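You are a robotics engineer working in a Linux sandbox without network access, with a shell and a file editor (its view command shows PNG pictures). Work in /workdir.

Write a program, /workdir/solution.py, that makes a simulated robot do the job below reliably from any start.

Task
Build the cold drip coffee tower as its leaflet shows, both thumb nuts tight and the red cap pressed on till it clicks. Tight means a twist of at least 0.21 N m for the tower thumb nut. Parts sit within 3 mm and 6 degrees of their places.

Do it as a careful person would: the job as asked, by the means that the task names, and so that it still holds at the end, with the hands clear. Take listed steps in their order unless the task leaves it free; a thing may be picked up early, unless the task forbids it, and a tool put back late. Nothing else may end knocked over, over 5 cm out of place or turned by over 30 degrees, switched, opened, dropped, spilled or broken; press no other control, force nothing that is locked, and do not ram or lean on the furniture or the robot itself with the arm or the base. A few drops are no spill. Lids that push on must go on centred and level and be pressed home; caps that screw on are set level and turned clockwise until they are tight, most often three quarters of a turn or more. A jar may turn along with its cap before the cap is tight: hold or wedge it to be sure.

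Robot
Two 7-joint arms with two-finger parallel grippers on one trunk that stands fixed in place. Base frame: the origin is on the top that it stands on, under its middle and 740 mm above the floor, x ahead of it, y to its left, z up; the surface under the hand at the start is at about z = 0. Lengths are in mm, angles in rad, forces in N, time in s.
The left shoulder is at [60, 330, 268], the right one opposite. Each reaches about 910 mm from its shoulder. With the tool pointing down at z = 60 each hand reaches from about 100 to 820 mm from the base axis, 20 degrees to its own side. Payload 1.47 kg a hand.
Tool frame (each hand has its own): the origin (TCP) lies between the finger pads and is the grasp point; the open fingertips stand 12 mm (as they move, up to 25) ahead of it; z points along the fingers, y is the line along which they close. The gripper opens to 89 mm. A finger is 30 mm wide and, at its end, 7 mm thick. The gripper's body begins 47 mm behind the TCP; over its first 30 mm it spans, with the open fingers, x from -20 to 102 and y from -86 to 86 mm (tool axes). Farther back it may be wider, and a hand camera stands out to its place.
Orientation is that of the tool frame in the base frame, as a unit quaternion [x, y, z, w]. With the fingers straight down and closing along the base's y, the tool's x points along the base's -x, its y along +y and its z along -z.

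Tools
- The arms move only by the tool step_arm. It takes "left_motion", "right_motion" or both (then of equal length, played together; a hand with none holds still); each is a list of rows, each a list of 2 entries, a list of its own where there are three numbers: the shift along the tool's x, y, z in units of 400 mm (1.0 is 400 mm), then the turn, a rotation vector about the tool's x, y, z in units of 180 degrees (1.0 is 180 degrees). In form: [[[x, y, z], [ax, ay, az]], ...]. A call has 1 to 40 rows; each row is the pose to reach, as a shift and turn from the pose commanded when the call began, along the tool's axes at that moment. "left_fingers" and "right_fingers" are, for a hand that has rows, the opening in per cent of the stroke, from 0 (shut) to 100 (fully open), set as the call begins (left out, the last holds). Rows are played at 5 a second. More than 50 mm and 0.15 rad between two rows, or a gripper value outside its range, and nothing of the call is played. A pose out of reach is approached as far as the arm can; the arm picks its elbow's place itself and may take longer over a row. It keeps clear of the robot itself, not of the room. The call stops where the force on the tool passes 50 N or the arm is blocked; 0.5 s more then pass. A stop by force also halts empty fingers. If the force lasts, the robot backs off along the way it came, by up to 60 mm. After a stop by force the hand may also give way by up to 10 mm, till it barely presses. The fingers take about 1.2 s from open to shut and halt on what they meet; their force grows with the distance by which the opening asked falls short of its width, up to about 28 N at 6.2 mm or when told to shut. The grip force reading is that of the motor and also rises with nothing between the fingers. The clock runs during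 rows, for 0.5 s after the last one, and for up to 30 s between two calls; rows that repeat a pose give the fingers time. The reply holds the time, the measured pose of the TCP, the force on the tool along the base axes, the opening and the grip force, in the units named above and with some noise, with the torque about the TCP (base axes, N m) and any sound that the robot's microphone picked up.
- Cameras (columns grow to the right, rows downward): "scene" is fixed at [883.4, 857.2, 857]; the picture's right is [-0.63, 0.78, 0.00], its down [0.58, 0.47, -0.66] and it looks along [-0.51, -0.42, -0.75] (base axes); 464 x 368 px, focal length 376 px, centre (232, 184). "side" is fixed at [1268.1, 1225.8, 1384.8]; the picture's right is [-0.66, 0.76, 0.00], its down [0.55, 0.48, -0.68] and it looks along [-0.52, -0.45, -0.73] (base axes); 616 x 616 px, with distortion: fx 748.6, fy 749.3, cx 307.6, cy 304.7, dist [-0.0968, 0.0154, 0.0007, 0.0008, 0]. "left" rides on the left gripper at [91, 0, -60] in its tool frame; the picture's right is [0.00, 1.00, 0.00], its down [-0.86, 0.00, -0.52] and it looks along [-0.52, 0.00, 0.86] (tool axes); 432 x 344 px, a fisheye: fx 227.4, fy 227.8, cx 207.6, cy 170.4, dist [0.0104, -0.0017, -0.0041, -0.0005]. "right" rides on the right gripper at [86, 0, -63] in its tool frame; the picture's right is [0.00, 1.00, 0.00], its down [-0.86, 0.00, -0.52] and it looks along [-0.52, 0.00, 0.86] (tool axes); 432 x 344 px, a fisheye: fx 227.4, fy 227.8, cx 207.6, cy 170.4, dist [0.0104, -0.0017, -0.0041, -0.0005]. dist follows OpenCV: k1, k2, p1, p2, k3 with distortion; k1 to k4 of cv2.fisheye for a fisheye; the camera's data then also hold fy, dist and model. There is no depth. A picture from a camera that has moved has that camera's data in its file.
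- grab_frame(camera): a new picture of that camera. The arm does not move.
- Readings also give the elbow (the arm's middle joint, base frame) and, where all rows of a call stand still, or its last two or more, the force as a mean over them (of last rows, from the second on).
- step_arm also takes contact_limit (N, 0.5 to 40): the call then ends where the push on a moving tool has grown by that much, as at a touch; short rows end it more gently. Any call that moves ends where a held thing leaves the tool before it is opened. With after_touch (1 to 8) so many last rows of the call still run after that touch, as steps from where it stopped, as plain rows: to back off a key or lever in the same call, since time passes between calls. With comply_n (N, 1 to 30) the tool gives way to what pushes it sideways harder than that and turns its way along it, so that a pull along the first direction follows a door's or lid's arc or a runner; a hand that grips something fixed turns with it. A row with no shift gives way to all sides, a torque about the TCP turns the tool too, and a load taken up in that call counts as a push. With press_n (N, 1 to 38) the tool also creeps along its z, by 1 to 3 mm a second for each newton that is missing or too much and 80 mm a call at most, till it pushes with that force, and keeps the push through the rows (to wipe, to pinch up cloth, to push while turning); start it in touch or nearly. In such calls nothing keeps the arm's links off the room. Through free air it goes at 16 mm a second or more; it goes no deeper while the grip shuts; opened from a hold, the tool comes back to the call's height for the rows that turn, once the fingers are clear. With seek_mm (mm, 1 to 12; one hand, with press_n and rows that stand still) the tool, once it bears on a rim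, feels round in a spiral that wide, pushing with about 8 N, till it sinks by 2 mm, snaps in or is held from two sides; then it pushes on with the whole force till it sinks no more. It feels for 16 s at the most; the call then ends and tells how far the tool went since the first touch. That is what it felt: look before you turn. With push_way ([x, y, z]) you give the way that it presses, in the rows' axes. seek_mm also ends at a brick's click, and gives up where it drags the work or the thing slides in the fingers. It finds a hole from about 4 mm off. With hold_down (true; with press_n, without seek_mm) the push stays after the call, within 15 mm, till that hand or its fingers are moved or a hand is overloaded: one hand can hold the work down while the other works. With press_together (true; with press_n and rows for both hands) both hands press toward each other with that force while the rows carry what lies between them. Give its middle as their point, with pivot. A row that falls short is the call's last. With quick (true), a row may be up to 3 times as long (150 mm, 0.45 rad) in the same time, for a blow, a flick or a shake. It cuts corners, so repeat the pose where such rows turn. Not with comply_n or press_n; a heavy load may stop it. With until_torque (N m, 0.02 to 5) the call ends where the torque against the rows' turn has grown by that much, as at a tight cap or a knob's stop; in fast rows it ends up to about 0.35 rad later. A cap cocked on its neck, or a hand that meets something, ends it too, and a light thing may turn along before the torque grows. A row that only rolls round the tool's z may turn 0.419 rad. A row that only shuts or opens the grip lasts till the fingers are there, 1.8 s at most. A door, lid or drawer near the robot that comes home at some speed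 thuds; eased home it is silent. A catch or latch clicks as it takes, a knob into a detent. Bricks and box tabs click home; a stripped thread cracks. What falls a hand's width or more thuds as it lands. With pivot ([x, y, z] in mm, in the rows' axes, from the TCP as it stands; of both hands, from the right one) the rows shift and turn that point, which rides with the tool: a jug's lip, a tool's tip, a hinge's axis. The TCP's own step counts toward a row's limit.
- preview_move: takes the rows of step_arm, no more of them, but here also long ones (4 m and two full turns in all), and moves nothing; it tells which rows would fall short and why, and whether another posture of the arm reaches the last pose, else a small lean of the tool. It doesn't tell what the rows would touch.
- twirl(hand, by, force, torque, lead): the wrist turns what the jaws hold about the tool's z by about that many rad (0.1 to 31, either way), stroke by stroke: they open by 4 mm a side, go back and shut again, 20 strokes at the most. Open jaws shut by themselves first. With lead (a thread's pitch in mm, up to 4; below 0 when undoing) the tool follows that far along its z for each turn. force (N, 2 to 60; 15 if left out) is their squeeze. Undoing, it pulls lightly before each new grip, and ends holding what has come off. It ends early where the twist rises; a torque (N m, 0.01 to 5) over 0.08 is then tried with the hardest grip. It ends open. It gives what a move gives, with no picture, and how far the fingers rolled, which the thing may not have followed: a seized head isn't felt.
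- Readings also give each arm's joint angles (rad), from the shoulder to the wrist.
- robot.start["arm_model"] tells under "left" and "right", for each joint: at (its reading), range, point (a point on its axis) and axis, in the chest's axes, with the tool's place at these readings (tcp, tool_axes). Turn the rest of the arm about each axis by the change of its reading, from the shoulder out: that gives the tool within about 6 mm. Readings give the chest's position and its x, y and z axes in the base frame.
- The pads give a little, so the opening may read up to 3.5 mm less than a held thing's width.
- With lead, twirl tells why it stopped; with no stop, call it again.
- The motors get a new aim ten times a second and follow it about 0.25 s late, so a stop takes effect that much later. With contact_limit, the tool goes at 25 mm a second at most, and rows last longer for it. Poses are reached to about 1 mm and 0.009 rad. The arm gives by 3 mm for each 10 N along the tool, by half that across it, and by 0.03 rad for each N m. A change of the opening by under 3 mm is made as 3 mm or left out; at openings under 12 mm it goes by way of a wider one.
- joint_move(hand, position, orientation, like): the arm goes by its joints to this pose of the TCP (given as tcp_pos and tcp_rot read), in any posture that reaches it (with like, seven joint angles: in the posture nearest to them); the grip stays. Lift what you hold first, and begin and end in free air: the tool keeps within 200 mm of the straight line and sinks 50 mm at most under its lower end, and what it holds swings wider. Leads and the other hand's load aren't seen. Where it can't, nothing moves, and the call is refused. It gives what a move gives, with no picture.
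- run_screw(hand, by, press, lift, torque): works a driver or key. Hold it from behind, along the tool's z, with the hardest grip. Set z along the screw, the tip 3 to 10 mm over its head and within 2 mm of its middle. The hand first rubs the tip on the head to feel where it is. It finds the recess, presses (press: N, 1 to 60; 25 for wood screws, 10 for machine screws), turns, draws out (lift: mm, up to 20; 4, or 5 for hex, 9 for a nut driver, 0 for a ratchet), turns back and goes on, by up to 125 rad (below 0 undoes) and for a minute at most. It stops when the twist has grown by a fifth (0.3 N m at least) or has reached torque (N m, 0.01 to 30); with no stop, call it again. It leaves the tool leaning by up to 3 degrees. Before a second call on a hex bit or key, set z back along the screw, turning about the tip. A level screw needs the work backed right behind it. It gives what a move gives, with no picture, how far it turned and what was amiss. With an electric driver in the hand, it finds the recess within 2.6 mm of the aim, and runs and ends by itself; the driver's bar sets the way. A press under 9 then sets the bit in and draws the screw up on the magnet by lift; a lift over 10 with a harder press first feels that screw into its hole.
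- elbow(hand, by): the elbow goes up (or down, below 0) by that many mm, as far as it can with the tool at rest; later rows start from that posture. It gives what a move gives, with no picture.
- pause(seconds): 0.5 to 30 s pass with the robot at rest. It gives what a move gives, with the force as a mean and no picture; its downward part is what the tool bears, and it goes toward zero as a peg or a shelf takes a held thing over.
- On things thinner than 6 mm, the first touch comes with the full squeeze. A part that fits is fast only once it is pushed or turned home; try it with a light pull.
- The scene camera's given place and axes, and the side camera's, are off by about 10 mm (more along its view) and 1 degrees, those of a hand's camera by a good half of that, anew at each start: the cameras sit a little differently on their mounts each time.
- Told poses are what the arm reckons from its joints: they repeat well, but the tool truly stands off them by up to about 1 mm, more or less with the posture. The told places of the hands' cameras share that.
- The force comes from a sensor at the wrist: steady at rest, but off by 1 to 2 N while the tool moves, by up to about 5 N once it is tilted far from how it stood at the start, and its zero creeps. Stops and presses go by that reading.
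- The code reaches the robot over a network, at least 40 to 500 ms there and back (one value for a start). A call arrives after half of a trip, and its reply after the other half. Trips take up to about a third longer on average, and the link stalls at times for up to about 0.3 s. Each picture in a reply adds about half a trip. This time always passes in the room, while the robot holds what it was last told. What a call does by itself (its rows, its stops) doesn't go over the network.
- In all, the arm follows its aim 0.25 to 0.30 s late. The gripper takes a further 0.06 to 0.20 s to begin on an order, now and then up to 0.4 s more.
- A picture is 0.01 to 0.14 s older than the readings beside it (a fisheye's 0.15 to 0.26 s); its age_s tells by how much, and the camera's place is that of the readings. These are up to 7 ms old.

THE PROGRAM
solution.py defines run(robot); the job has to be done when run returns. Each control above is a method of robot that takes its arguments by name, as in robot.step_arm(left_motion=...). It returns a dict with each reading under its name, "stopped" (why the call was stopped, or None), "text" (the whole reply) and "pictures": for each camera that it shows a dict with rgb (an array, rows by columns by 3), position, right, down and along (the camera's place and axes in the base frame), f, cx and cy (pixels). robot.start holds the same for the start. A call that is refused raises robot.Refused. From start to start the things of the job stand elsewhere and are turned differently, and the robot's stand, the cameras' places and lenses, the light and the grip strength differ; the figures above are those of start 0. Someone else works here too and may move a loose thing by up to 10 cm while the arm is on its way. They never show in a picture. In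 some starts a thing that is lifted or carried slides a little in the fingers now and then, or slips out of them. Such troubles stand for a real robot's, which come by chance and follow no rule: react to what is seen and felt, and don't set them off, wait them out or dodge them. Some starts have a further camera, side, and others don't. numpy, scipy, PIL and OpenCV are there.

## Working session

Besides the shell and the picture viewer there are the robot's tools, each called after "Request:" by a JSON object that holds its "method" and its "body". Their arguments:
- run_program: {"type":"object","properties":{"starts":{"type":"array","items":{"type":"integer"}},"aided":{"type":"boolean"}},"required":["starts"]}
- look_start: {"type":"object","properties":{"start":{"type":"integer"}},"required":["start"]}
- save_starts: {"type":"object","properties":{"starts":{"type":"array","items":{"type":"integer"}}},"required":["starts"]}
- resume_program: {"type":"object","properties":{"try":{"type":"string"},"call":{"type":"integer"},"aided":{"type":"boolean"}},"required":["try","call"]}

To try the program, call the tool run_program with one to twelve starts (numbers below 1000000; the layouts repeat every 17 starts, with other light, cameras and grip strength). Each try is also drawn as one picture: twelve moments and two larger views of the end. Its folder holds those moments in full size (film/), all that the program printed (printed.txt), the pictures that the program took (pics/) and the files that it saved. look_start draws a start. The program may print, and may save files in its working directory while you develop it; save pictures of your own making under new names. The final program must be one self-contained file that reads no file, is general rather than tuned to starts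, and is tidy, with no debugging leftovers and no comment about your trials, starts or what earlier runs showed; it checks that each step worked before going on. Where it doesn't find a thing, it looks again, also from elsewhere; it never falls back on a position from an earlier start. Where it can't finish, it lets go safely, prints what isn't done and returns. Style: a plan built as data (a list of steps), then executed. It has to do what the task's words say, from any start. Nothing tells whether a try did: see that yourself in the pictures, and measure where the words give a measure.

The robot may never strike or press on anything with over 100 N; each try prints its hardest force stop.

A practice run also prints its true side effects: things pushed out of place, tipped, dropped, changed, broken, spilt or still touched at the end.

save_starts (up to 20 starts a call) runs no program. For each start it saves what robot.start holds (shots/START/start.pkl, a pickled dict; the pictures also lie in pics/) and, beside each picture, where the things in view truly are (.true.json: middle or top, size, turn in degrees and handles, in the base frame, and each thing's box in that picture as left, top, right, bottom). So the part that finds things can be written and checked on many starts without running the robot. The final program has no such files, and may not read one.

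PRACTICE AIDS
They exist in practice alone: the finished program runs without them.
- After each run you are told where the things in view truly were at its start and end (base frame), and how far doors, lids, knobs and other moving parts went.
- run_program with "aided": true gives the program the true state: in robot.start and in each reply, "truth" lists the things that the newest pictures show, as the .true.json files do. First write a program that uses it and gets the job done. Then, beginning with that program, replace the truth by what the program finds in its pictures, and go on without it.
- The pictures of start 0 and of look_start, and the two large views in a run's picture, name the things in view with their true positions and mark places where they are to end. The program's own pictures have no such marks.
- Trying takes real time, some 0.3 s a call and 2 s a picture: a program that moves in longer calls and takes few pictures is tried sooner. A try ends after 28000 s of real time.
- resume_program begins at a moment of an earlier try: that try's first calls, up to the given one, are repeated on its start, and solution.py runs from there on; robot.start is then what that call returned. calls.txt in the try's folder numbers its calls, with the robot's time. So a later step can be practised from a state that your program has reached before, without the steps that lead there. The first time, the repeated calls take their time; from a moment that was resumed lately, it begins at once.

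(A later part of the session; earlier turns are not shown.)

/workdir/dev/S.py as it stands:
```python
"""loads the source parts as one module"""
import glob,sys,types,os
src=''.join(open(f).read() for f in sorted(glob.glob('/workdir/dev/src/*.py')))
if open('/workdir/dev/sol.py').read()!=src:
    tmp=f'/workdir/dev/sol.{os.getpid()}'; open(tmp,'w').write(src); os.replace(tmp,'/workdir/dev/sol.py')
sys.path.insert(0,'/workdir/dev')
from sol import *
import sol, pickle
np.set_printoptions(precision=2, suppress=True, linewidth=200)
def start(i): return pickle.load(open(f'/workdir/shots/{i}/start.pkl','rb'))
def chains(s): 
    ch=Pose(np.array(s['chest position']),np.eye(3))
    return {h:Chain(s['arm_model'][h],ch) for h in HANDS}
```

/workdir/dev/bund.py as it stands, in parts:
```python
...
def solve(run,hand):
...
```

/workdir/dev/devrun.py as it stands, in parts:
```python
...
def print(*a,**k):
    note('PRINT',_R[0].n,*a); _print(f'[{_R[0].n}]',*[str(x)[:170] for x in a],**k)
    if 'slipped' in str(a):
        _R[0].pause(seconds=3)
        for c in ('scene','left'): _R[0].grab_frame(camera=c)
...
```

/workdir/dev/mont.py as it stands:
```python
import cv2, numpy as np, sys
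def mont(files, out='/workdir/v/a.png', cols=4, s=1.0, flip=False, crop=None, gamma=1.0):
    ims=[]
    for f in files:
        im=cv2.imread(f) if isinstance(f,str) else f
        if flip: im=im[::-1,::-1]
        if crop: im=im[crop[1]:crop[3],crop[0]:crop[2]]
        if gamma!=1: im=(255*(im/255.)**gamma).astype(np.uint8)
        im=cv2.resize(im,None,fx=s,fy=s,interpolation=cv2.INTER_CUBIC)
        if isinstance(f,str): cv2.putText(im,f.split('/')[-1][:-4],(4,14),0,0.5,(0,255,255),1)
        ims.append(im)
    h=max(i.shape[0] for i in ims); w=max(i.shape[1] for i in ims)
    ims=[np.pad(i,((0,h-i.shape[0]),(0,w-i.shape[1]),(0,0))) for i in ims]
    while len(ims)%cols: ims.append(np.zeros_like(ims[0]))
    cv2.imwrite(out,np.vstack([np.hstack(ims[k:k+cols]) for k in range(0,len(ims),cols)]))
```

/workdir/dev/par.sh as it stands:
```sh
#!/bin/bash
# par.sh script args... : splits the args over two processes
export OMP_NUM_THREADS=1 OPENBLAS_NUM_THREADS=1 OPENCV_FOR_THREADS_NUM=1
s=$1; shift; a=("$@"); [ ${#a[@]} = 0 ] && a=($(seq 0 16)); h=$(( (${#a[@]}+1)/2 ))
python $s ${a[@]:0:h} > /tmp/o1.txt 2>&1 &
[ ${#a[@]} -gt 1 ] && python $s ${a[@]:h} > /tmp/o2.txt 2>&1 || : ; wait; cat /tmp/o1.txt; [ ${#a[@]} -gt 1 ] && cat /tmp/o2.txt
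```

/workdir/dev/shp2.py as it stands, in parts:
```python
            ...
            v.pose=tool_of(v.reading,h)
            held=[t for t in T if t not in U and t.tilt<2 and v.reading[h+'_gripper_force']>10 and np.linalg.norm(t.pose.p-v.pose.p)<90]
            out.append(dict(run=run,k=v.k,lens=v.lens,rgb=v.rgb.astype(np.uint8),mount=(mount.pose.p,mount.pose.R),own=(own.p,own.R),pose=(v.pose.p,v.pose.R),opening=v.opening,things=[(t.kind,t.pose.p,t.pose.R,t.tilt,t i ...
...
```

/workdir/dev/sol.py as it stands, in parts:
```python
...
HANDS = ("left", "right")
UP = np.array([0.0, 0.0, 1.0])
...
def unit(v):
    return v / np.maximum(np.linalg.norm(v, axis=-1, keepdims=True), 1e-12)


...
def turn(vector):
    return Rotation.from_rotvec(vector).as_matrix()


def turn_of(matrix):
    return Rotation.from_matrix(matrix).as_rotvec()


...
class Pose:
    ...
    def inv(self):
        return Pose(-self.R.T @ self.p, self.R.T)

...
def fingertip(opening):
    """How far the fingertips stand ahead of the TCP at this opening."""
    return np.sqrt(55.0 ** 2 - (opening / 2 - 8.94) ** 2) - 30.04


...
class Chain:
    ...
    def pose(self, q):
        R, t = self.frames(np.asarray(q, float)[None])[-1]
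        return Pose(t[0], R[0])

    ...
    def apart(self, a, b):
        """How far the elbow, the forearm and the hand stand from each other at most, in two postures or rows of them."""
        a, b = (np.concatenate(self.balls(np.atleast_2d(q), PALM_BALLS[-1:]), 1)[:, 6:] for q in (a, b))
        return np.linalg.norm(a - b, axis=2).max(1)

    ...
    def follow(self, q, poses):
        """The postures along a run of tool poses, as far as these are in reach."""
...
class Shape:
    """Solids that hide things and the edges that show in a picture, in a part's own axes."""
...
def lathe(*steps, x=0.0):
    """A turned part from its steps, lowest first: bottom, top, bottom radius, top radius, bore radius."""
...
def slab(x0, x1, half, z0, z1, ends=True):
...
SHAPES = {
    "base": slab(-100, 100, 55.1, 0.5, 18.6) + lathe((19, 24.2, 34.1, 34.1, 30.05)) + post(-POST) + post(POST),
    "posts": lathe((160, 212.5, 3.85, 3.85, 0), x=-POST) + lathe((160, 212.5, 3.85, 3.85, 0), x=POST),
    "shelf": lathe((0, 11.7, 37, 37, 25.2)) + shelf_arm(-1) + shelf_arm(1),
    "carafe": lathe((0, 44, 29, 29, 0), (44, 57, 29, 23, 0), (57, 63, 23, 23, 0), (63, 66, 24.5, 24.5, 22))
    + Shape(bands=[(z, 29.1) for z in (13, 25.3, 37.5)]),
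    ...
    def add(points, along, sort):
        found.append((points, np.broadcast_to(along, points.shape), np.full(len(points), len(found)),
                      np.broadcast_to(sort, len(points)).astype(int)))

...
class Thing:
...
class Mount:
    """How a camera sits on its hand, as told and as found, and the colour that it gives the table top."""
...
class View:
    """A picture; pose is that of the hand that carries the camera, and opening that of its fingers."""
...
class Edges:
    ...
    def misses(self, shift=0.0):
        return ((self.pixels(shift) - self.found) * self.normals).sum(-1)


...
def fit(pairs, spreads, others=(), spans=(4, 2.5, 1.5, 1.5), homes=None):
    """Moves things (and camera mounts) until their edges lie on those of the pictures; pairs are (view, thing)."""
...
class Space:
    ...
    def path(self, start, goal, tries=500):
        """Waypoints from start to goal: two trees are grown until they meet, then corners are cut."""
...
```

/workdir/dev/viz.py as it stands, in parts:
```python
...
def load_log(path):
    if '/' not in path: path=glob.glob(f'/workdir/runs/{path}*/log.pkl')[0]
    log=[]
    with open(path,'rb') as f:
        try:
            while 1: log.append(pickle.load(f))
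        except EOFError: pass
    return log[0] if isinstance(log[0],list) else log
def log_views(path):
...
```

```bash
cd /workdir/dev; cat > shp3.py <<'E'
from viz import *
def load():
    out=[]
    for f in sorted(glob.glob('/tmp/pairs_*.pkl')): out+=pickle.load(open(f,'rb'))
    return out
def view_of(d,mount='mount'):
    v=View(d['lens']|{'rgb':d['rgb']},Mount(Pose(*d[mount]),Pose(*d[mount])),Pose(*d['pose']),d['opening'])
    T=[Thing(k,Pose(p,R)) for k,p,R,tilt,held in d['things']]; return v,T
def post(x,rp,zp,rt,zt): return lathe((19,zp,rp,rp,0),(zp,zt,rt,rt,0),x=x)
M={
'cup':(lambda r,rb,rc,z0,z1,zt,zb:lathe((zb,6,r,r,0),(6,z0,r,r,rb),(z0,z1,rc,rc,rb),(z1,zt,r,r,rb)),dict(r=24.2,rb=21,rc=29.2,z0=26,z1=29.3,zt=54,zb=0)),
'spreader':(lambda rh,zh,r,zt,zp,ri:lathe((0,zp,19,19,rh),(zp,zh,r,r,rh),(zh,zt,r,r,ri)),dict(zp=5,rh=8.4,zh=8.6,r=26,zt=15,ri=25.7)),
'carafe':(lambda r,z1,z2,rn,z3,rl,rb,zt,zb,b0,b1,b2:lathe((zb,z1,r,r,0),(z1,z2,r,rn,0),(z2,z3,rn,rn,0),(z3,zt,rl,rl,rb))+Shape(bands=[(z,r+.1) for z in (b0,b1,b2)]),dict(r=29,z1=44,z2=57,rn=23,z3=63,rl=24.5,rb=22,zt=66,zb=0,b0=13,b1=25.3,b2=37.5)),
'sieve':(lambda r,z1,rs,z2,rk,zt,zb:lathe((zb,z1,r,r,0),(z1,z2,rs,rs,0),(z2,zt,rk,rk,0)),dict(r=19.7,z1=4,rs=3.8,z2=50,rk=5.6,zt=64,zb=0)),
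'sleeve':(lambda r,z1,z2,rt,rb,zt,zb:lathe((zb,z1,r,r,rb),(z1,z2,rt,rt,rb),(z2,zt,r,r,rb)),dict(r=11,z1=2.5,z2=63.5,rt=8.1,rb=4.7,zt=66,zb=0)),
'nut':(lambda r0,z1,r,rb,zt:lathe((0,z1,r0,r0,rb),(z1,zt,r,r,rb)),dict(r0=8,z1=5.7,r=15.1,rb=4.2,zt=15)),
'jar':(lambda r0,rs,zs,z1,r,rb,zt,zb,b0,b1,b2:lathe((zb,3,r0,r0,0),(3,zs,r0,r0,rs),(zs,z1,r0,r0,20),(z1,zt,r,r,rb))+Shape(bands=[(z,r+.1) for z in (b0,b1,b2)]),dict(r0=24.3,rs=15,zs=7,z1=18,r=29.2,rb=26.2,zt=68,zb=0,b0=32,b1=44,b2=56)),
'valve':(lambda r,z1,z2,rs,z3,rt,zt,zb:lathe((zb,z1,r,r,0),(z1,z2,r,rs,0),(z2,z3,rs,rs,0),(z3,zt,rt,rt,0)),dict(r=13.8,z1=6,z2=18,rs=3.9,z3=80,rt=2.1,zt=88,zb=0)),
'lid':(lambda r0,z1,r,rb,zt:lathe((0,z1,r0,r0,rb),(z1,zt,r,r,rb)),dict(r0=24.5,z1=7,r=29,rb=5.2,zt=16)),
'cap':(lambda r,zt,zb:lathe((zb,zt,r,r,0)),dict(r=10.7,zt=15.3,zb=0)),
'shelf':(lambda r,rb,re,rh,h,zt,zb:lathe((zb,zt,r,r,rb))+lathe((zb,zt,re,re,rh),x=70)+lathe((zb,zt,re,re,rh),x=-70)+slab(34,60,h,zb,zt,False)+slab(-60,-34,h,zb,zt,False),dict(r=37,rb=25.2,re=14,rh=4.7,h=11,zt=11.7,zb=0)),
'base':(lambda L,W,zb,zs,zr,ro,ri,rp,zp,rt,zt:slab(-L,L,W,zb,zs)+lathe((19,zr,ro,ro,ri))+post(-70,rp,zp,rt,zt)+post(70,rp,zp,rt,zt),dict(L=100,W=55.1,zb=.5,zs=18.6,zr=24.2,ro=34.1,ri=30.05,rp=7.9,zp=107,rt=3.85,zt=212.5)),
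}
def motion(a,b,e):
    """displacement of the edge points from shape a to shape b"""
    D=np.zeros_like(e.points); n=0
    def rad(P,x): return unit((P-[x,0,0])*[1,1,0])
    for u,w in zip(a.rims,b.rims):
        m=e.numbers==n; n+=1; D[m]=(w[2]-u[2])*rad(e.points[m],u[0])+(w[1]-u[1])*UP
    for u,w in zip(a.bands,b.bands):
        m=e.numbers==n; n+=1; D[m]=(w[1]-u[1])*rad(e.points[m],0)+(w[0]-u[0])*UP
    for u,w in zip(a.flanks,b.flanks):
        m=(e.numbers==n)|(e.numbers==n+1); n+=2; z=e.points[m,2]; R=lambda f:f[3]+(f[4]-f[3])*(z-f[1])/(f[2]-f[1]); D[m]=(R(w)-R(u))[:,None]*rad(e.points[m],u[0])
    for u,w in zip(a.lines,b.lines):
        m=e.numbers==n; n+=1; D[m]=(np.add(w[0],w[1])-np.add(u[0],u[1]))/2
    return D
def pairs(data,kind):
    out=[]
    for d in data:
        for i,(k,p,R,tilt,held) in enumerate(d['things']):
            dist=np.linalg.norm(p-(Pose(*d['pose'])@Pose(*d['mount'])).p)
            aimed=np.linalg.norm((p-d['pose'][0])[:2])<(90 if kind in('base','shelf') else 8)
            if k==kind and tilt<2 and aimed and dist<(420 if kind=='base' else 230): out.append((d,i,held))
    return out[::1+len(out)//130]
def refine(data,kind):
    make,p0=M[kind]; p=dict(p0); P=[]
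    for d,i,held in pairs(data,kind): v,T=view_of(d); P.append((v,T,T[i],T[i].pose,held))
    names=list(p)
    for it in range(4):
        sh=sol.SHAPES[kind]=make(**p); var=[make(**{**p,k:p[k]+.01}) for k in names]
        N=np.eye(len(p))/.7**2*30; g=N@np.array([p[k]-p0[k] for k in names]); errs={True:[],False:[]}
        for v,T,t,home,held in P:
            sp=np.array([.4,.4,.4,.006*held,.006*held,.006*(kind in('base','shelf'))])
            t.pose=home; E=fit([(v,t)],{t:sp*[2.5,2.5,1.2,3,3,3]},T,(2.5,1.5))
            if not E: continue
            x=unit(v.pose.R[:,0]*[1,1,0]); er=t.pose.p-home.p; errs[held].append([er@x,er@np.cross(UP,x),er[2]])
            e=E[0]; miss=e.misses(); slope=(e.misses(.05*np.eye(3)[:,None])-miss).T/.05; placed=t.pose(e.points)
            A=np.hstack([slope@t.pose.R,np.cross(placed-t.pose.p,slope)@t.pose.R]); B=np.stack([((motion(sh,b,e)@t.pose.R.T)*slope).sum(1)/.01 for b in var],1)
            w=e.weights*np.maximum(1-(miss/1.5)**2,0)**2/1.5**2; s=home.inv()@t.pose; pr=1/np.maximum(sp,1e-6)**2
            AA=A.T@(w[:,None]*A)+np.diag(pr); AB=A.T@(w[:,None]*B); ga=A.T@(w*miss)+pr*np.r_[s.p,turn_of(s.R)]
            N+=B.T@(w[:,None]*B)-AB.T@np.linalg.solve(AA,AB); g+=B.T@(w*miss)-AB.T@np.linalg.solve(AA,ga)
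        if it in(0,3): print(kind,it,*[f"{'held' if h else 'free'}({len(e)}) {np.mean(e,0)} sd {np.std(e,0)}" for h,e in errs.items() if e])
        if it<3:
            for k,s in zip(names,-np.linalg.solve(N,g)): p[k]+=s
    print('   ',{k:f'{p0[k]}>{x:.2f}' for k,x in p.items()},flush=True)
    for v,T,t,home,held in P: t.pose=home
if __name__=='__main__':
    data=load()
    for kind in sys.argv[1:]: refine(data,kind)
E
time ./par.sh shp3.py base carafe cup sieve spreader sleeve shelf nut jar valve lid cap
```

```text
base 0 held(5) [ 0.08  0.02 -0.18] sd [0.39 0.36 0.06] free(118) [ 0.4   0.09 -0.24] sd [0.34 0.43 0.15]
base 3 held(5) [0.07 0.01 0.39] sd [0.38 0.36 0.1 ] free(118) [ 0.38  0.1  -0.12] sd [0.33 0.43 0.14]
    {'L': '100>99.99', 'W': '55.1>55.09', 'zb': '0.5>0.34', 'zs': '18.6>17.80', 'zr': '24.2>24.16', 'ro': '34.1>33.97', 'ri': '30.05>30.26', 'rp': '7.9>7.68', 'zp': '107>106.73', 'rt': '3.85>3.87', 'zt': '212.5>211.99'}
carafe 0 held(21) [-0.65  0.02  0.52] sd [0.57 0.34 0.3 ] free(7) [-0.26  0.03  0.13] sd [0.2  0.47 0.11]
carafe 3 held(21) [-0.44 -0.03  0.48] sd [0.36 0.33 0.29] free(7) [-0.17  0.   -0.06] sd [0.23 0.43 0.11]
    {'r': '29>28.87', 'z1': '44>44.10', 'z2': '57>57.06', 'rn': '23>23.19', 'z3': '63>63.15', 'rl': '24.5>25.02', 'rb': '22>22.10', 'zt': '66>65.91', 'zb': '0>0.36', 'b0': '13>13.23', 'b1': '25.3>25.43', 'b2': '37.5>37.60'}
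cup 0 held(29) [-0.71 -0.    0.08] sd [0.42 0.34 0.3 ] free(40) [-0.07 -0.05 -0.08] sd [0.35 0.2  0.17]
cup 3 held(29) [-0.38  0.    0.36] sd [0.43 0.34 0.29] free(40) [-0.05 -0.05 -0.05] sd [0.32 0.2  0.18]
    {'r': '24.2>24.16', 'rb': '21>20.90', 'rc': '29.2>29.31', 'z0': '26>26.38', 'z1': '29.3>29.51', 'zt': '54>53.86', 'zb': '0>0.52'}
sieve 0 held(19) [-0.3  -0.   -0.02] sd [0.26 0.27 0.14] free(27) [ 0.31  0.05 -0.04] sd [0.44 0.26 0.09]
sieve 3 held(19) [-0.22 -0.01  0.  ] sd [0.24 0.27 0.14] free(27) [ 0.31  0.07 -0.03] sd [0.42 0.26 0.08]
    {'r': '19.7>19.61', 'z1': '4>4.18', 'rs': '3.8>3.99', 'z2': '50>50.06', 'rk': '5.6>5.67', 'zt': '64>63.61', 'zb': '0>0.01'}
spreader 0 held(26) [-0.78 -0.12 -0.  ] sd [0.27 0.38 0.2 ] free(37) [-0.31  0.2  -0.03] sd [0.3  0.3  0.08]
spreader 3 held(26) [-0.43 -0.11  0.18] sd [0.31 0.38 0.2 ] free(37) [-0.04  0.22  0.04] sd [0.28 0.29 0.15]
    {'zp': '5>5.71', 'rh': '8.4>8.37', 'zh': '8.6>8.81', 'r': '26>25.85', 'zt': '15>14.99', 'ri': '25.7>25.93'}
sleeve 0 held(26) [-1.11  0.06 -0.16] sd [0.39 0.25 0.1 ] free(59) [-0.22  0.07 -0.05] sd [0.29 0.27 0.11]
sleeve 3 held(26) [-0.59  0.08  0.14] sd [0.37 0.25 0.11] free(59) [-0.04  0.05 -0.03] sd [0.28 0.3  0.08]
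    {'r': '11>10.91', 'z1': '2.5>2.54', 'z2': '63.5>63.25', 'rt': '8.1>7.75', 'rb': '4.7>4.71', 'zt': '66>65.86', 'zb': '0>0.81'}
shelf 0 held(21) [-0.08  0.03 -0.1 ] sd [0.32 0.31 0.32] free(80) [ 0.03  0.01 -0.13] sd [0.33 0.31 0.14]
shelf 3 held(21) [ 0.21 -0.1   0.27] sd [0.31 0.32 0.46] free(80) [ 0.12 -0.01  0.  ] sd [0.26 0.29 0.16]
    {'r': '37>36.92', 'rb': '25.2>25.40', 're': '14>13.92', 'rh': '4.7>4.83', 'h': '11>10.83', 'zt': '11.7>11.48', 'zb': '0>0.64'}
nut 0 held(28) [-0.22 -0.16 -0.15] sd [0.29 0.37 0.13] free(46) [-0.04 -0.01 -0.15] sd [0.27 0.31 0.1 ]
nut 3 held(28) [-0.13 -0.16 -0.02] sd [0.29 0.37 0.12] free(46) [ 0.08 -0.01  0.01] sd [0.23 0.3  0.1 ]
    {'r0': '8>8.00', 'z1': '5.7>5.77', 'r': '15.1>14.99', 'rb': '4.2>4.17', 'zt': '15>14.94'}
jar 0 held(36) [-0.27  0.01  0.38] sd [0.44 0.32 0.28] free(74) [-0.05 -0.07  0.03] sd [0.31 0.34 0.09]
jar 3 held(36) [-0.27  0.01  0.3 ] sd [0.43 0.31 0.31] free(74) [-0.08 -0.04  0.01] sd [0.31 0.33 0.11]
    {'r0': '24.3>23.87', 'rs': '15>14.86', 'zs': '7>6.94', 'z1': '18>17.97', 'r': '29.2>29.34', 'rb': '26.2>26.16', 'zt': '68>67.99', 'zb': '0>0.23', 'b0': '32>32.36', 'b1': '44>44.41', 'b2': '56>56.42'}
valve 0 held(24) [-0.64  0.04  0.09] sd [0.3  0.33 0.08] free(38) [-0.16  0.01 -0.01] sd [0.34 0.31 0.06]
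valve 3 held(24) [-0.52  0.04  0.09] sd [0.31 0.33 0.08] free(38) [-0.1   0.01 -0.01] sd [0.32 0.29 0.05]
    {'r': '13.8>13.86', 'z1': '6>6.23', 'z2': '18>18.01', 'rs': '3.9>3.78', 'z3': '80>79.99', 'rt': '2.1>2.08', 'zt': '88>87.78', 'zb': '0>0.40'}
lid 0 held(73) [ 0.23  0.03 -0.42] sd [0.44 0.37 0.17] free(13) [-0.16  0.04 -0.45] sd [0.23 0.21 0.11]
lid 3 held(73) [ 0.22  0.03 -0.11] sd [0.43 0.37 0.19] free(13) [-0.1   0.04 -0.01] sd [0.26 0.22 0.1 ]
    {'r0': '24.5>24.45', 'z1': '7>6.56', 'r': '29>28.89', 'rb': '5.2>4.99', 'zt': '16>15.59'}
cap 0 held(57) [-0.21 -0.04 -0.06] sd [0.36 0.36 0.11] free(12) [ 0.05  0.07 -0.21] sd [0.25 0.18 0.09]
cap 3 held(57) [ 0.02 -0.03 -0.01] sd [0.36 0.38 0.07] free(12) [ 0.12  0.07 -0.08] sd [0.25 0.18 0.06]
    {'r': '10.7>10.55', 'zt': '15.3>14.94', 'zb': '0>0.22'}
real	2m16.439s
user	4m6.297s
sys	0m13.541s
```

```bash
cd /workdir/dev; cat > slides.py <<'E'
"""in-hand slides from the truth"""
from viz import *
for run in sys.argv[1:]:
    V,M,log=log_views(run); first=None; out=[]; n=0
    for v in V:
        if v.reading[v.hand+'_gripper_force']<10 or not v.truth or v.opening<3: first=None; continue
        tip=v.pose(fingertip(v.opening)*UP); t=min(v.truth,key=lambda t:np.linalg.norm((np.subtract(t['centre'],tip))*[1,1,.3]))
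        d=v.pose.inv()(t['centre'])
        if first is None: first=d; n+=1; t0=v.reading['time_s']; continue
        if np.linalg.norm(d-first)>2.2: out.append(f"{v.k}:{t['name'].split()[-1]} {(d-first).round(0)} tilt{t['tilt']} +{v.reading['time_s']-t0:.0f}s"); first=d
    print(run,n,'picks, N',np.median([v.reading[v.hand+'_gripper_force'] for v in V if v.reading[v.hand+'_gripper_force']>10]),*out)
E
python slides.py $(ls ../runs | grep -E "^02[0-3]"); python lg.py 023_start150 324 334 | cut -c1-200;  python lg.py 023_start146 321 331 | cut -c1-260; python lg.py 023_start142 170 182 | cut -c1-260
```

```text
020_start119 9 picks, N 19.8 52:carafe [0. 1. 4.] tilt0 +13s 112:carafe [-3. -1.  3.] tilt2 +91s
020_start120 5 picks, N 23.0 134:carafe [ 2. -0.  6.] tilt1 +14s 195:carafe [-3.  1.  3.] tilt1 +98s 250:shelf [-0.  1.  5.] tilt1 +11s
020_start122 5 picks, N 27.5
021_start118 0 picks, N nan
022_start118 0 picks, N nan
023_start136 14 picks, N 21.7
023_start138 15 picks, N 27.7
023_start142 17 picks, N 27.5 129:cup [-0. -0.  5.] tilt0 +30s
023_start143 17 picks, N 27.4 594:jar [-1. -0.  7.] tilt1 +11s 673:jar [ 1. -0.  6.] tilt1 +11s
023_start144 14 picks, N 27.65
023_start146 16 picks, N 27.6 304:shelf [ 0. -0.  3.] tilt3 +9s
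023_start149 14 picks, N 27.6
023_start150 15 picks, N 19.8 85:shelf [0. 0. 7.] tilt1 +10s 254:shelf [ 0. -1.  6.] tilt1 +21s 358:nut [-0. -1.  4.] tilt0 +10s
023_start152 15 picks, N 25.6
324 pic left
325 911s step_ l 7x [ 0.2 -0.7 94. ] | [521.9, 519.4, 54.4] F [0.4, 0.0, 0.4] o 48.4   
326 pic left
327 914s step_ l 6x [-0.8  0.2 26.1] contact_limit=8.0 | [521.4, 519.1, 28.6] F [0.7, -0.1, 0.5] o 48.4   
328 916s step_ l 6x [0. 0. 0.] fingers=0.0 | [521.4, 519.1, 28.3] F [0.4, -0.2, 0.6] o 29.2   
329 pic left
330 917s step_ l 3x [ -0.   0. -20.] | [520.7, 518.8, 48.9] F [0.5, -0.2, 0.4] o 25.6   
331 918s step_ l 22x [-200.8   35.7 -178.7] | [521.2, 519.0, 50.8] F [0.4, 0.3, 0.4] o 0.0 stopped in row 1 (left hand): the held thing left the tool  
332 922s pause l  seconds=3.0 | [521.2, 519.0, 50.8] F [0.1, 0.1, 0.2] o 0.0   
333 pic scene
334 pic left
321 pic left
322 538s step_ l 7x [-0.  -0.2 94. ] | [180.1, -102.1, 54.0] F [0.1, 0.1, 0.3] o 47.5   
323 pic left
324 540s step_ l 6x [-0.5  0.  26.1] contact_limit=8.0 | [180.0, -101.3, 28.0] F [0.2, 0.1, 0.2] o 47.5   
325 543s step_ l 6x [0. 0. 0.] fingers=0.0 | [179.9, -101.3, 28.0] F [-0.2, 0.3, 0.2] o 29.2   
326 pic left
327 544s step_ l 3x [  0.   0. -20.] | [179.8, -101.0, 48.5] F [0.4, 0.1, -0.5] o 29.2   
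328 549s step_ l 22x [  58.   -96.6 -123.1] | [293.9, -111.5, 152.9] F [0.1, 0.4, 0.4] o 0.0 stopped in row 21 (left hand): the held thing left the tool thud 
329 553s pause l  seconds=3.0 | [293.9, -111.6, 153.1] F [0.1, 0.1, 0.2] o 0.0   
330 pic scene
331 pic left
170 pic left
171 396s step_ l 6x [-0.9  0.8 25.5] contact_limit=8.0 | [417.9, 272.8, 78.8] F [-0.3, -0.3, -0.2] o 29.2   
172 399s step_ l 5x [0. 0. 0.] fingers=0.0 | [417.8, 272.7, 78.7] F [-0.2, -0.3, -0.1] o 11.9   
173 pic left
174 402s step_ l 3x [ -0.  -0. -20.] | [418.3, 272.3, 98.6] F [-0.4, -0.5, -0.4] o 11.9   
175 405s step_ l 22x [ -51.9  112.9 -141.3] | [491.9, 366.9, 124.7] F [-0.4, -0.1, 0.0] o 0.0 stopped in row 12 (left hand): the held thing left the tool  
176 409s pause l  seconds=3.0 | [491.7, 366.6, 124.8] F [-0.4, -0.5, 0.0] o 0.0  thud 
177 pic scene
178 pic left
179 411s step_ l 1x [  0.  -0. -15.] | [492.1, 367.3, 140.0] F [-0.1, -0.3, 0.0] o 0.0   
180 413s joint l like [0.71, 0.59, -1.14, 1.79, -1.9, -0.7, 0.53] got [0.707, 0.586, -1.131, 1.784, -1.923, -0.7, 0.553] | [651.5, 335.1, 203.6] F [-1.2, -0.4, 1.0] o 0.0   
181 415s joint l like [0.74, 0.38, -1.06, 1.84, -1.47, -0.2, 0.96] got [0.737, 0.38, -1.054, 1.848, -1.457, -0.199, 0.948] | [732.0, 373.0, 322.7] F [-1.7, -0.1, 1.9] o 0.0   
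182 417s joint l like [0.77, 0.18, -0.98, 1.89, -1.04, 0.3, 1.39] got [0.756, 0.171, -0.963, 1.895, -1.061, 0.309, 1.407] | [709.4, 449.0, 377.0] F [-1.3, -0.5, 2.1] o 0.0   
numpy/_core/fromnumeric.py:3860: RuntimeWarning: Mean of empty slice.
  return _methods._mean(a, axis=axis, dtype=dtype,
numpy/_core/_methods.py:144: RuntimeWarning: invalid value encountered in scalar divide
  ret = ret.dtype.type(ret / rcount)
```

```bash
cd /workdir/dev; python - <<'E'
from viz import *
log=load_log('023_start142'); t=0
for k,(n,kw,r) in enumerate(log[:300]):
    t=r.get('time_s',t)
    if n=='grab_frame' and k>170:
        s=[x for x in r['truth'] if 'sieve' in x['name']]
        if s: print(k,t,kw['camera'],s[0]['centre'],s[0]['tilt'],s[0]['yaw'],s[0]['size'])
    if k>170 and r.get('heard'): print(k,t,r['heard'])
print(pickle.load(open('lay/6.pkl','rb'))['table'])
E
grep -n "PRINT" ../runs/023_start142/notes.txt | head -20; ls ../runs/023_start142/pics | head -0; python - <<'E'
import sys; sys.path.insert(0,'/workdir/dev')
from viz import *
log=load_log('023_start142')
ims=[cv2.cvtColor(np.asarray(r['pictures'][kw['camera']]['rgb']),cv2.COLOR_RGB2BGR) for k,(n,kw,r) in enumerate(log) if n=='grab_frame' and 176<k<200][:6]
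mont(ims,cols=3,s=1.1)
E
```

```text
173 399.2 left [417.0, 272.0, 32.0] 0 159.0 [40.0, 40.0, 64.0]
176 408.7 thud
177 408.7 scene [1226.0, 68.0, -727.0] 103 98.0 [40.0, 40.0, 64.0]
178 408.7 left [1261.0, 16.0, -727.0] 103 -125.0 [40.0, 40.0, 64.0]
186 424.3 left [1332.0, 80.0, -727.0] 103 178.0 [40.0, 40.0, 64.0]
189 430.0 left [1332.0, 80.0, -727.0] 103 178.0 [40.0, 40.0, 64.0]
192 435.8 left [1332.0, 80.0, -727.0] 103 178.0 [40.0, 40.0, 64.0]
196 441.7 left [1332.0, 80.0, -727.0] 103 178.0 [40.0, 40.0, 64.0]
199 447.4 left [1332.0, 80.0, -727.0] 103 178.0 [40.0, 40.0, 64.0]
202 453.1 left [1332.0, 80.0, -727.0] 103 178.0 [40.0, 40.0, 64.0]
206 459.4 left [1332.0, 80.0, -727.0] 103 178.0 [40.0, 40.0, 64.0]
209 465.1 left [1332.0, 80.0, -727.0] 103 178.0 [40.0, 40.0, 64.0]
212 470.8 left [1332.0, 80.0, -727.0] 103 178.0 [40.0, 40.0, 64.0]
217 479.9 left [1332.0, 80.0, -727.0] 103 178.0 [40.0, 40.0, 64.0]
220 485.6 left [1332.0, 80.0, -727.0] 103 178.0 [40.0, 40.0, 64.0]
223 491.4 left [1332.0, 80.0, -727.0] 103 178.0 [40.0, 40.0, 64.0]
228 502.1 left [1332.0, 80.0, -727.0] 103 178.0 [40.0, 40.0, 64.0]
231 508.6 left [1332.0, 80.0, -727.0] 103 178.0 [40.0, 40.0, 64.0]
234 514.4 left [1332.0, 80.0, -727.0] 103 178.0 [40.0, 40.0, 64.0]
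239 522.2 left [1332.0, 80.0, -727.0] 103 178.0 [40.0, 40.0, 64.0]
243 529.0 left [1332.0, 80.0, -727.0] 103 178.0 [40.0, 40.0, 64.0]
246 534.7 left [1332.0, 80.0, -727.0] 103 178.0 [40.0, 40.0, 64.0]
257 555.6 right [1332.0, 80.0, -727.0] 103 178.0 [40.0, 40.0, 64.0]
260 561.3 right [1332.0, 80.0, -727.0] 103 178.0 [40.0, 40.0, 64.0]
263 567.0 right [1332.0, 80.0, -727.0] 103 178.0 [40.0, 40.0, 64.0]
270 581.5 left [1332.0, 80.0, -727.0] 103 178.0 [40.0, 40.0, 64.0]
273 587.3 left [1332.0, 80.0, -727.0] 103 178.0 [40.0, 40.0, 64.0]
276 593.1 left [1332.0, 80.0, -727.0] 103 178.0 [40.0, 40.0, 64.0]
282 605.8 left [1332.0, 80.0, -727.0] 103 178.0 [40.0, 40.0, 64.0]
290 622.0 left [1332.0, 80.0, -727.0] 103 178.0 [40.0, 40.0, 64.0]
292 625.5 left [1332.0, 80.0, -727.0] 103 178.0 [40.0, 40.0, 64.0]
295 632.1 left [1332.0, 80.0, -727.0] 103 178.0 [40.0, 40.0, 64.0]
(187.99993896484375, 359.9999084472656, 723.9998779296875, 391.99993896484375, np.float64(1.5707963267948966))
30:PRINT 99 set the cup: the left hand did not get where it was sent (its elbow strayed)
33:PRINT 114 set the cup: there is no free way for the cup
51:PRINT 175 set the sieve: the sieve slipped out of the fingers
52:PRINT 282 GAVE UP set the sieve the sieve is nowhere to be seen
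137:PRINT 467 set the nut on the other post: the nut slipped out of the fingers
236:PRINT 734 press the cap: the left hand did not get where it was sent (out of reach)
239:PRINT 746 press the cap: the left hand did not get where it was sent (out of reach)
242:PRINT 758 press the cap: the left hand did not get where it was sent (out of reach)
245:PRINT 770 press the cap: the left hand did not get where it was sent (out of reach)
248:PRINT 782 press the cap: the left hand did not get where it was sent (out of reach)
251:PRINT 794 press the cap: the left hand did not get where it was sent (out of reach)
252:PRINT 794 GAVE UP press the cap gave up after 6 tries
253:PRINT 798 The tower is built.
```

View /workdir/v/a.png

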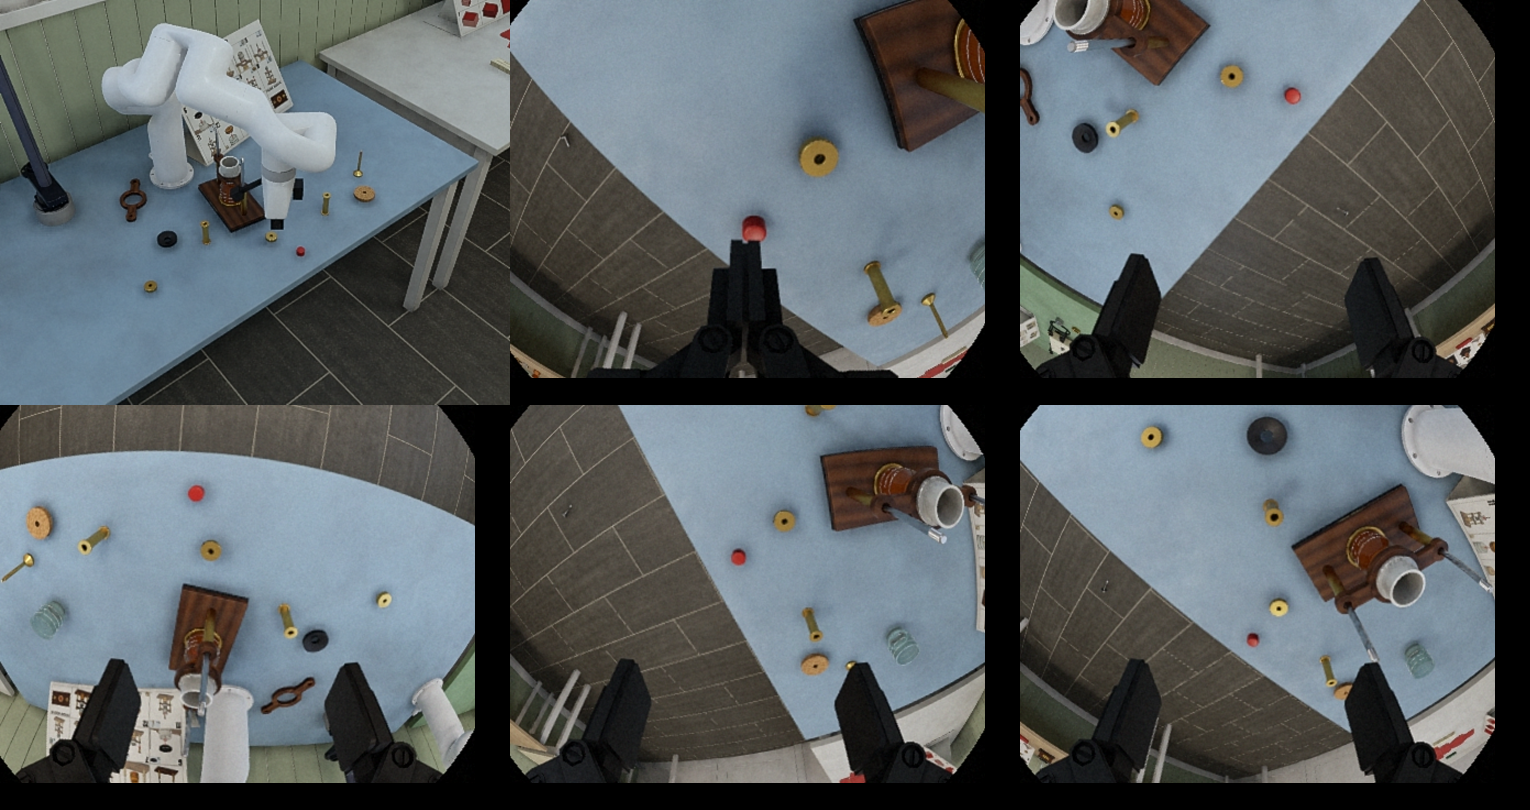

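```bash
cd /workdir/dev; for a in "142 96 101" "143 164 168" "150 560 564" "152 205 209" "152 418 422"; do set -- $a; echo "-- $1"; python lg.py 023_start$1 $2 $3 q | cut -c1-250; done; python - <<'E'
from viz import *
import collections
D=[]
for run in [r.split('/')[-1] for r in glob.glob('/workdir/runs/023*')]:
    log=load_log(run); ch=chains(log[0][2])
    for k,(n,kw,r) in enumerate(log):
        if n=='joint_move' and 'refused' not in r:
            h=kw['hand']; D.append((ch[h].apart(np.array(kw['like']),np.array(r[h+'_joint angles']))[0],run[-3:],k))
        elif 'refused' in r: print(run,k,r['refused'])
D.sort(reverse=True); print(len(D),[(round(a),b,c) for a,b,c in D[:25]], np.percentile([d[0] for d in D],[50,90,97]))
E
```

```text
-- 142
96 228s step_ l 1x [ 0.1  0.  -5. ] | [276.5, 421.9, 163.7] F [-0.4, -0.2, -0.1] o 24.5   [-0.92, -0.92, 0.52, 2.86, 0.42, 1.16, 2.06]
97 230s joint l like [-1.14, -1.0, 0.42, 2.44, 0.63, 1.32, 1.88] got [-1.108, -0.991, 0.408, 2.442, 0.609, 1.304, 1.901] | [367.6, 437.1, 368.1] F [-1.3, -0.6, 0.6] o 24.5   
98 233s joint l like [-1.35, -1.09, 0.32, 2.02, 0.84, 1.48, 1.71] got [-1.307, -1.073, 0.314, 2.026, 0.805, 1.447, 1.728] | [378.8, 397.0, 579.4] F [-1.3, -0.1, 1.4] o 24.5   
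99 236s joint l like [-1.4, -1.03, 0.76, 1.94, 0.87, 1.44, 0.59] got [-1.115, -0.824, 0.74, 1.981, 0.604, 1.248, 0.766] | [497.8, 308.1, 468.3] F [-1.2, -0.2, 1.0] o 24.5   
100 249s joint l like [-0.72, -0.58, 0.42, 1.95, 0.65, 1.27, 0.57] got [-0.682, -0.565, 0.398, 1.953, 0.625, 1.257, 0.586] | [492.6, 298.2, 495.7] F [-1.1, -0.2, 1.0] o 24.5   
101 250s joint l like [-0.33, -0.33, 0.1, 1.93, 0.7, 1.29, 0.38] got [-0.34, -0.328, 0.106, 1.927, 0.707, 1.288, 0.377] | [519.7, 290.7, 456.5] F [-0.6, -0.2, 0.7] o 24.5   
-- 143
164 316s joint l like [0.67, 0.82, -1.34, 1.18, -1.95, -1.13, 1.46] got [0.668, 0.826, -1.347, 1.18, -1.943, -1.134, 1.457] | [689.2, 271.5, 317.7] F [0.3, 0.2, -0.2] o 59.6   
165 318s joint l like [0.49, 0.71, -1.4, 0.99, -1.64, -0.79, 1.69] got [0.48, 0.698, -1.377, 0.984, -1.662, -0.791, 1.688] | [768.4, 361.2, 530.6] F [0.1, 0.0, 0.2] o 59.6   
166 319s joint l like [0.38, 0.63, -1.05, 1.15, -1.23, -0.31, 1.6] got [0.183, 0.541, -0.682, 1.037, -1.78, -0.178, 1.946] | [822.3, 429.7, 562.7] F [0.1, -0.4, 0.1] o 59.6   
167 322s joint l like [0.14, 0.5, -0.51, 1.19, -1.33, 0.15, 1.47] got [0.143, 0.501, -0.508, 1.187, -1.328, 0.154, 1.457] | [830.3, 468.9, 542.8] F [0.0, 0.0, 0.3] o 59.6   
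168 323s joint l like [0.11, 0.46, -0.34, 1.34, -0.89, 0.48, 0.99] got [0.113, 0.461, -0.353, 1.339, -0.89, 0.475, 0.991] | [808.0, 494.1, 443.0] F [-0.2, 0.1, 0.1] o 59.6   
-- 150
560 1470s step_ l 5x [  0.4   0.  -25. ] | [290.2, 301.5, 310.1] F [0.1, 0.1, -0.1] o 0.0   [-1.36, 1.53, 2.54, 2.38, -0.74, 2.14, 0.33]
561 1472s step_ l 1x [ -0.   0. -15.] | [290.4, 301.9, 324.8] F [0.0, -0.1, 0.0] o 0.0   [-1.35, 1.49, 2.56, 2.33, -0.71, 2.15, 0.33]
562 1473s joint l like [-1.31, 1.51, 2.57, 2.32, -0.72, 2.18, 1.15] got [-1.499, 1.388, 2.545, 2.342, -0.668, 2.047, 0.998] | [290.0, 301.1, 327.0] F [0.3, -0.2, -0.1] o 0.0   
563 1476s joint l like [-1.31, 1.51, 2.57, 2.32, -0.72, 2.18, 1.93] got [-1.365, 1.478, 2.559, 2.325, -0.707, 2.143, 1.895] | [290.5, 301.6, 327.5] F [0.2, -0.2, 0.4] o 0.0   
564 1478s step_ l 3x [0. 0. 0.] fingers=0.0 | [290.1, 301.5, 327.3] F [0.2, -0.1, -0.1] o 0.0   [-1.36, 1.48, 2.56, 2.33, -0.71, 2.14, 1.89]
-- 152
205 432s joint l like [-1.28, 1.37, 2.56, 2.4, -0.62, 1.99, 0.04] got [-1.285, 1.368, 2.566, 2.403, -0.623, 1.983, 0.04] | [256.5, 232.7, 319.4] F [-0.2, 0.7, -0.5] o 21.3   
206 433s joint l like [-1.15, 1.45, 2.57, 2.39, -0.66, 2.07, 0.15] got [-1.169, 1.44, 2.567, 2.391, -0.658, 2.059, 0.134] | [256.4, 232.8, 319.2] F [0.0, 0.7, -0.5] o 21.3   
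207 434s joint l like [-1.02, 1.53, 2.58, 2.37, -0.69, 2.16, 0.26] got [-1.169, 1.44, 2.566, 2.391, -0.658, 2.058, 0.133] | [256.3, 232.7, 319.2] F [0.0, 0.7, -0.6] o 21.3   
208 440s step_ l 22x [186.3 -66.1 198.9] | [352.9, 59.1, 120.7] F [0.0, 0.9, -0.4] o 21.3   [-0.74, 1.34, 1.79, 2.34, -1.25, 1.56, 0.59]
209 443s step_ l 7x [25.3 75.5 28.9] | [300.3, -0.8, 91.2] F [-0.2, 0.9, -0.3] o 21.3   [-0.52, 1.28, 1.68, 2.33, -1.29, 1.46, 1.02]
-- 152
418 1165s joint l like [0.67, 0.76, -1.66, 2.11, -1.23, -1.32, -1.79] got [0.682, 0.723, -1.646, 2.115, -1.253, -1.281, -1.801] | [592.1, 467.6, 316.5] F [-0.2, 0.7, 0.8] o 41.6   
419 1166s joint l like [0.39, 0.74, -1.27, 2.06, -0.73, -1.31, -1.86] got [0.384, 0.717, -1.246, 2.063, -0.733, -1.295, -1.881] | [655.5, 516.9, 340.8] F [-0.4, 1.0, 0.9] o 41.6   
420 1172s joint l like [0.11, 0.71, -0.88, 2.01, -0.23, -1.3, -1.93] got [-1.262, 0.201, 0.801, 2.087, 2.82, 0.833, 0.665] | [663.8, 607.2, 370.9] F [-0.2, 0.7, 0.9] o 41.6   
421 1188s joint l like [-0.98, 0.13, 0.53, 2.13, 2.18, 0.87, 0.91] got [-0.944, 0.133, 0.492, 2.135, 2.189, 0.874, 0.909] | [666.5, 503.8, 332.1] F [-0.4, 0.9, 1.0] o 41.6   
422 1189s joint l like [-0.7, 0.07, 0.26, 2.18, 1.54, 0.9, 1.16] got [-0.686, 0.066, 0.248, 2.178, 1.548, 0.902, 1.161] | [621.8, 432.1, 272.0] F [-0.2, 1.0, 1.0] o 41.6   
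1260 [(192, '152', 420), (100, '138', 340), (87, '138', 323), (84, '142', 99), (66, '138', 338), (63, '150', 562), (50, '152', 207), (35, '143', 166), (27, '142', 589), (26, '142', 724), (26, '142', 673), (25, '142', 619), (25, '142', 586), (24, '144', 65), (24, '150', 289), (24, '138', 518), (23, '143', 142), (23, '138', 489), (23, '142', 500), (23, '146', 487), (21, '142', 501), (21, '146', 105), (21, '142', 502), (21, '138', 426), (21, '144', 570)] [ 2.44 11.37 18.18]
```

```bash
cd /workdir/dev; python - <<'E'
from viz import *
for run in sorted(r.split('/')[-1] for r in glob.glob('/workdir/runs/023*')):
    log=load_log(run); out=[]; tot=0
    for k,(n,kw,r) in enumerate(log):
        if n=='twirl' and 'refused' not in r:
            tot+=r.get('fingers rolled',0)
            if r['stopped']: out.append(f"{tot:.1f} {r['stopped'][:18]}"); tot=0 if 'twist' in r['stopped'] else tot
    print(run,out[:6])
    if run.endswith('149'):
        for k,(n,kw,r) in enumerate(log):
            if 'heard' in r: print(k,n,r['heard'])
ch=chains(log[0][2])
for h in HANDS:
    q=np.array(log[0][2][h+'_joint angles']); p=ch[h].pose(q); print(h,ch[h].follow(q,[p@Pose(np.zeros(3),turn([0,0,a])) for a in(.1,.2,.3)])[-1]-q)
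E
grep -n "leant" -r ../runs/023_start13[68]/calls.txt | head -5; python - <<'E'
import sys; sys.path.insert(0,'/workdir/dev')
from viz import *
import collections
for run in ('023_start136','023_start138','023_start144'):
    log=load_log(run)
    for k,(n,kw,r) in enumerate(log):
        for key in r:
            if 'lean' in key or (isinstance(r[key],str) and key!='text' and 'lean' in r[key]): print(run,k,n,key,'=>',str(r[key])[:200])
E
```

```text
023_start136 ['39.8 the twist at the w', '1.9 the arm was blocke', '6.4 the arm was blocke', '8.3 the arm was blocke', '34.8 the twist at the w']
023_start138 ['2.0 the arm was blocke', '3.9 the arm was blocke', '5.9 the arm was blocke', '10.4 the arm was blocke', '42.8 the twist at the w']
023_start142 ['2.8 the arm was blocke', '8.5 the arm was blocke', '35.9 the twist at the w', '37.6 the twist at the w']
023_start143 ['38.0 the twist at the w', '0.0 the jaws are shut,', '0.0 the jaws are shut,', '0.0 the jaws are shut,', '0.0 the jaws are shut,', '0.0 the jaws are shut,']
023_start144 ['39.6 the twist at the w', '3.9 the arm was blocke', '7.6 the arm was blocke', '7.9 the arm was blocke', '11.6 the arm was blocke', '11.8 the arm was blocke']
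023_start146 ['37.4 the twist at the w', '37.9 the twist at the w']
023_start149 ['37.6 the twist at the w', '37.8 the twist at the w']
513 step_arm snap
023_start150 ['58.0 the twist at the w', '40.2 the twist at the w']
023_start152 ['37.9 the twist at the w', '37.8 the twist at the w']
left [ 0.08  0.02 -0.05  0.   -0.03 -0.01 -0.26]
right [ 0.01 -0.   -0.01  0.    0.   -0.    0.3 ]
023_start136 308 twirl the left forearm leant on something, up to 34 N => 
023_start136 309 step_arm the left forearm leant on something, up to 48 N => 
023_start136 310 joint_move the left forearm leant on something, up to 45 N => 
023_start136 311 step_arm the left forearm leant on something, up to 50 N => 
023_start136 312 joint_move the left forearm leant on something, up to 44 N => 
023_start136 321 twirl the left forearm leant on something, up to 31 N => 
023_start136 322 step_arm the left forearm leant on something, up to 44 N => 
023_start136 323 joint_move the left forearm leant on something, up to 40 N => 
023_start136 324 step_arm the left forearm leant on something, up to 26 N => 
023_start136 334 twirl the left forearm leant on something, up to 16 N => 
023_start136 335 step_arm the left forearm leant on something, up to 29 N => 
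023_start136 336 joint_move the left forearm leant on something, up to 30 N => 
023_start136 337 step_arm the left forearm leant on something, up to 37 N => 
023_start136 348 twirl the left forearm leant on something, up to 8 N => 
023_start136 351 step_arm the left forearm leant on something, up to 17 N => 
023_start136 352 twirl the left forearm leant on something, up to 12 N => 
023_start138 306 twirl the left upper arm leant on something, up to 28 N => 
023_start138 307 step_arm the left upper arm leant on something, up to 57 N => 
023_start138 309 step_arm the left upper arm leant on something, up to 58 N => 
023_start138 310 joint_move the left upper arm leant on something, up to 55 N => 
023_start138 311 step_arm the left upper arm leant on something, up to 55 N => 
023_start138 312 joint_move the left upper arm leant on something, up to 45 N => 
023_start138 319 twirl the left upper arm leant on something, up to 32 N => 
023_start138 320 step_arm the left upper arm leant on something, up to 58 N => 
023_start138 321 joint_move the left upper arm leant on something, up to 50 N => 
023_start138 322 step_arm the left upper arm leant on something, up to 53 N => 
023_start138 323 joint_move the left upper arm leant on something, up to 48 N => 
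023_start138 324 joint_move the left upper arm leant on something, up to 50 N => 
023_start138 325 step_arm the left upper arm leant on something, up to 51 N => 
023_start138 326 joint_move the left upper arm leant on something, up to 37 N => 
023_start138 332 twirl the left upper arm leant on something, up to 37 N => 
023_start138 333 step_arm the left upper arm leant on something, up to 55 N => 
023_start138 335 step_arm the left upper arm leant on something, up to 58 N => 
023_start138 336 joint_move the left upper arm leant on something, up to 57 N => 
023_start138 337 step_arm the left upper arm leant on something, up to 58 N => 
023_start138 338 joint_move the left upper arm leant on something, up to 54 N => 
023_start138 339 joint_move the left upper arm leant on something, up to 47 N => 
023_start138 340 joint_move the left upper arm leant on something, up to 44 N => 
023_start138 341 joint_move the left upper arm leant on something, up to 36 N => 
023_start138 342 joint_move the left upper arm leant on something, up to 14 N => 
023_start138 387 twirl the left forearm leant on something, up to 52 N => 
023_start138 388 step_arm the left forearm leant on something, up to 56 N => 
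023_start138 389 joint_move the left forearm leant on something, up to 53 N => 
023_start138 390 step_arm the left forearm leant on something, up to 33 N => 
023_start138 391 joint_move the left forearm leant on something, up to 33 N => 
023_start138 401 twirl the left forearm leant on something, up to 38 N => 
023_start138 404 step_arm the left forearm leant on something, up to 10 N => 
023_start138 405 twirl the left forearm leant on something, up to 11 N => 
023_start144 294 twirl the left upper arm leant on something, up to 36 N => 
023_start144 343 twirl the left upper arm leant on something, up to 40 N => 
023_start144 344 step_arm the left upper arm leant on something, up to 48 N => 
023_start144 346 step_arm the left upper arm leant on something, up to 55 N => 
023_start144 347 joint_move the left upper arm leant on something, up to 48 N => 
023_start144 348 joint_move the left upper arm leant on something, up to 27 N => 
023_start144 355 twirl the left upper arm leant on something, up to 57 N => 
023_start144 356 step_arm the left upper arm leant on something, up to 17 N => 
023_start144 358 step_arm the left upper arm leant on something, up to 11 N => 
023_start144 359 twirl the left upper arm leant on something, up to 57 N => 
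023_start144 360 step_arm the left upper arm leant on something, up to 47 N => 
023_start144 361 joint_move the left upper arm leant on something, up to 31 N => 
023_start144 362 step_arm the left upper arm leant on something, up to 21 N => 
023_start144 370 twirl the left upper arm leant on something, up to 47 N => 
023_start144 371 step_arm the left upper arm leant on something, up to 24 N => 
023_start144 373 step_arm the left upper arm leant on something, up to 17 N => 
023_start144 374 twirl the left upper arm leant on something, up to 56 N => 
023_start144 375 step_arm the left upper arm leant on something, up to 43 N => 
023_start144 377 step_arm the left upper arm leant on something, up to 29 N => 
023_start144 378 twirl the left upper arm leant on something, up to 82 N => 
023_start144 379 step_arm the left upper arm leant on something, up to 45 N => 
023_start144 380 joint_move the left upper arm leant on something, up to 51 N => 
023_start144 381 step_arm the left upper arm leant on something, up to 15 N => 
023_start144 390 twirl the left upper arm leant on something, up to 85 N => 
023_start144 391 step_arm the left upper arm leant on something, up to 11 N => 
023_start144 393 step_arm the left upper arm leant on something, up to 15 N => 
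```

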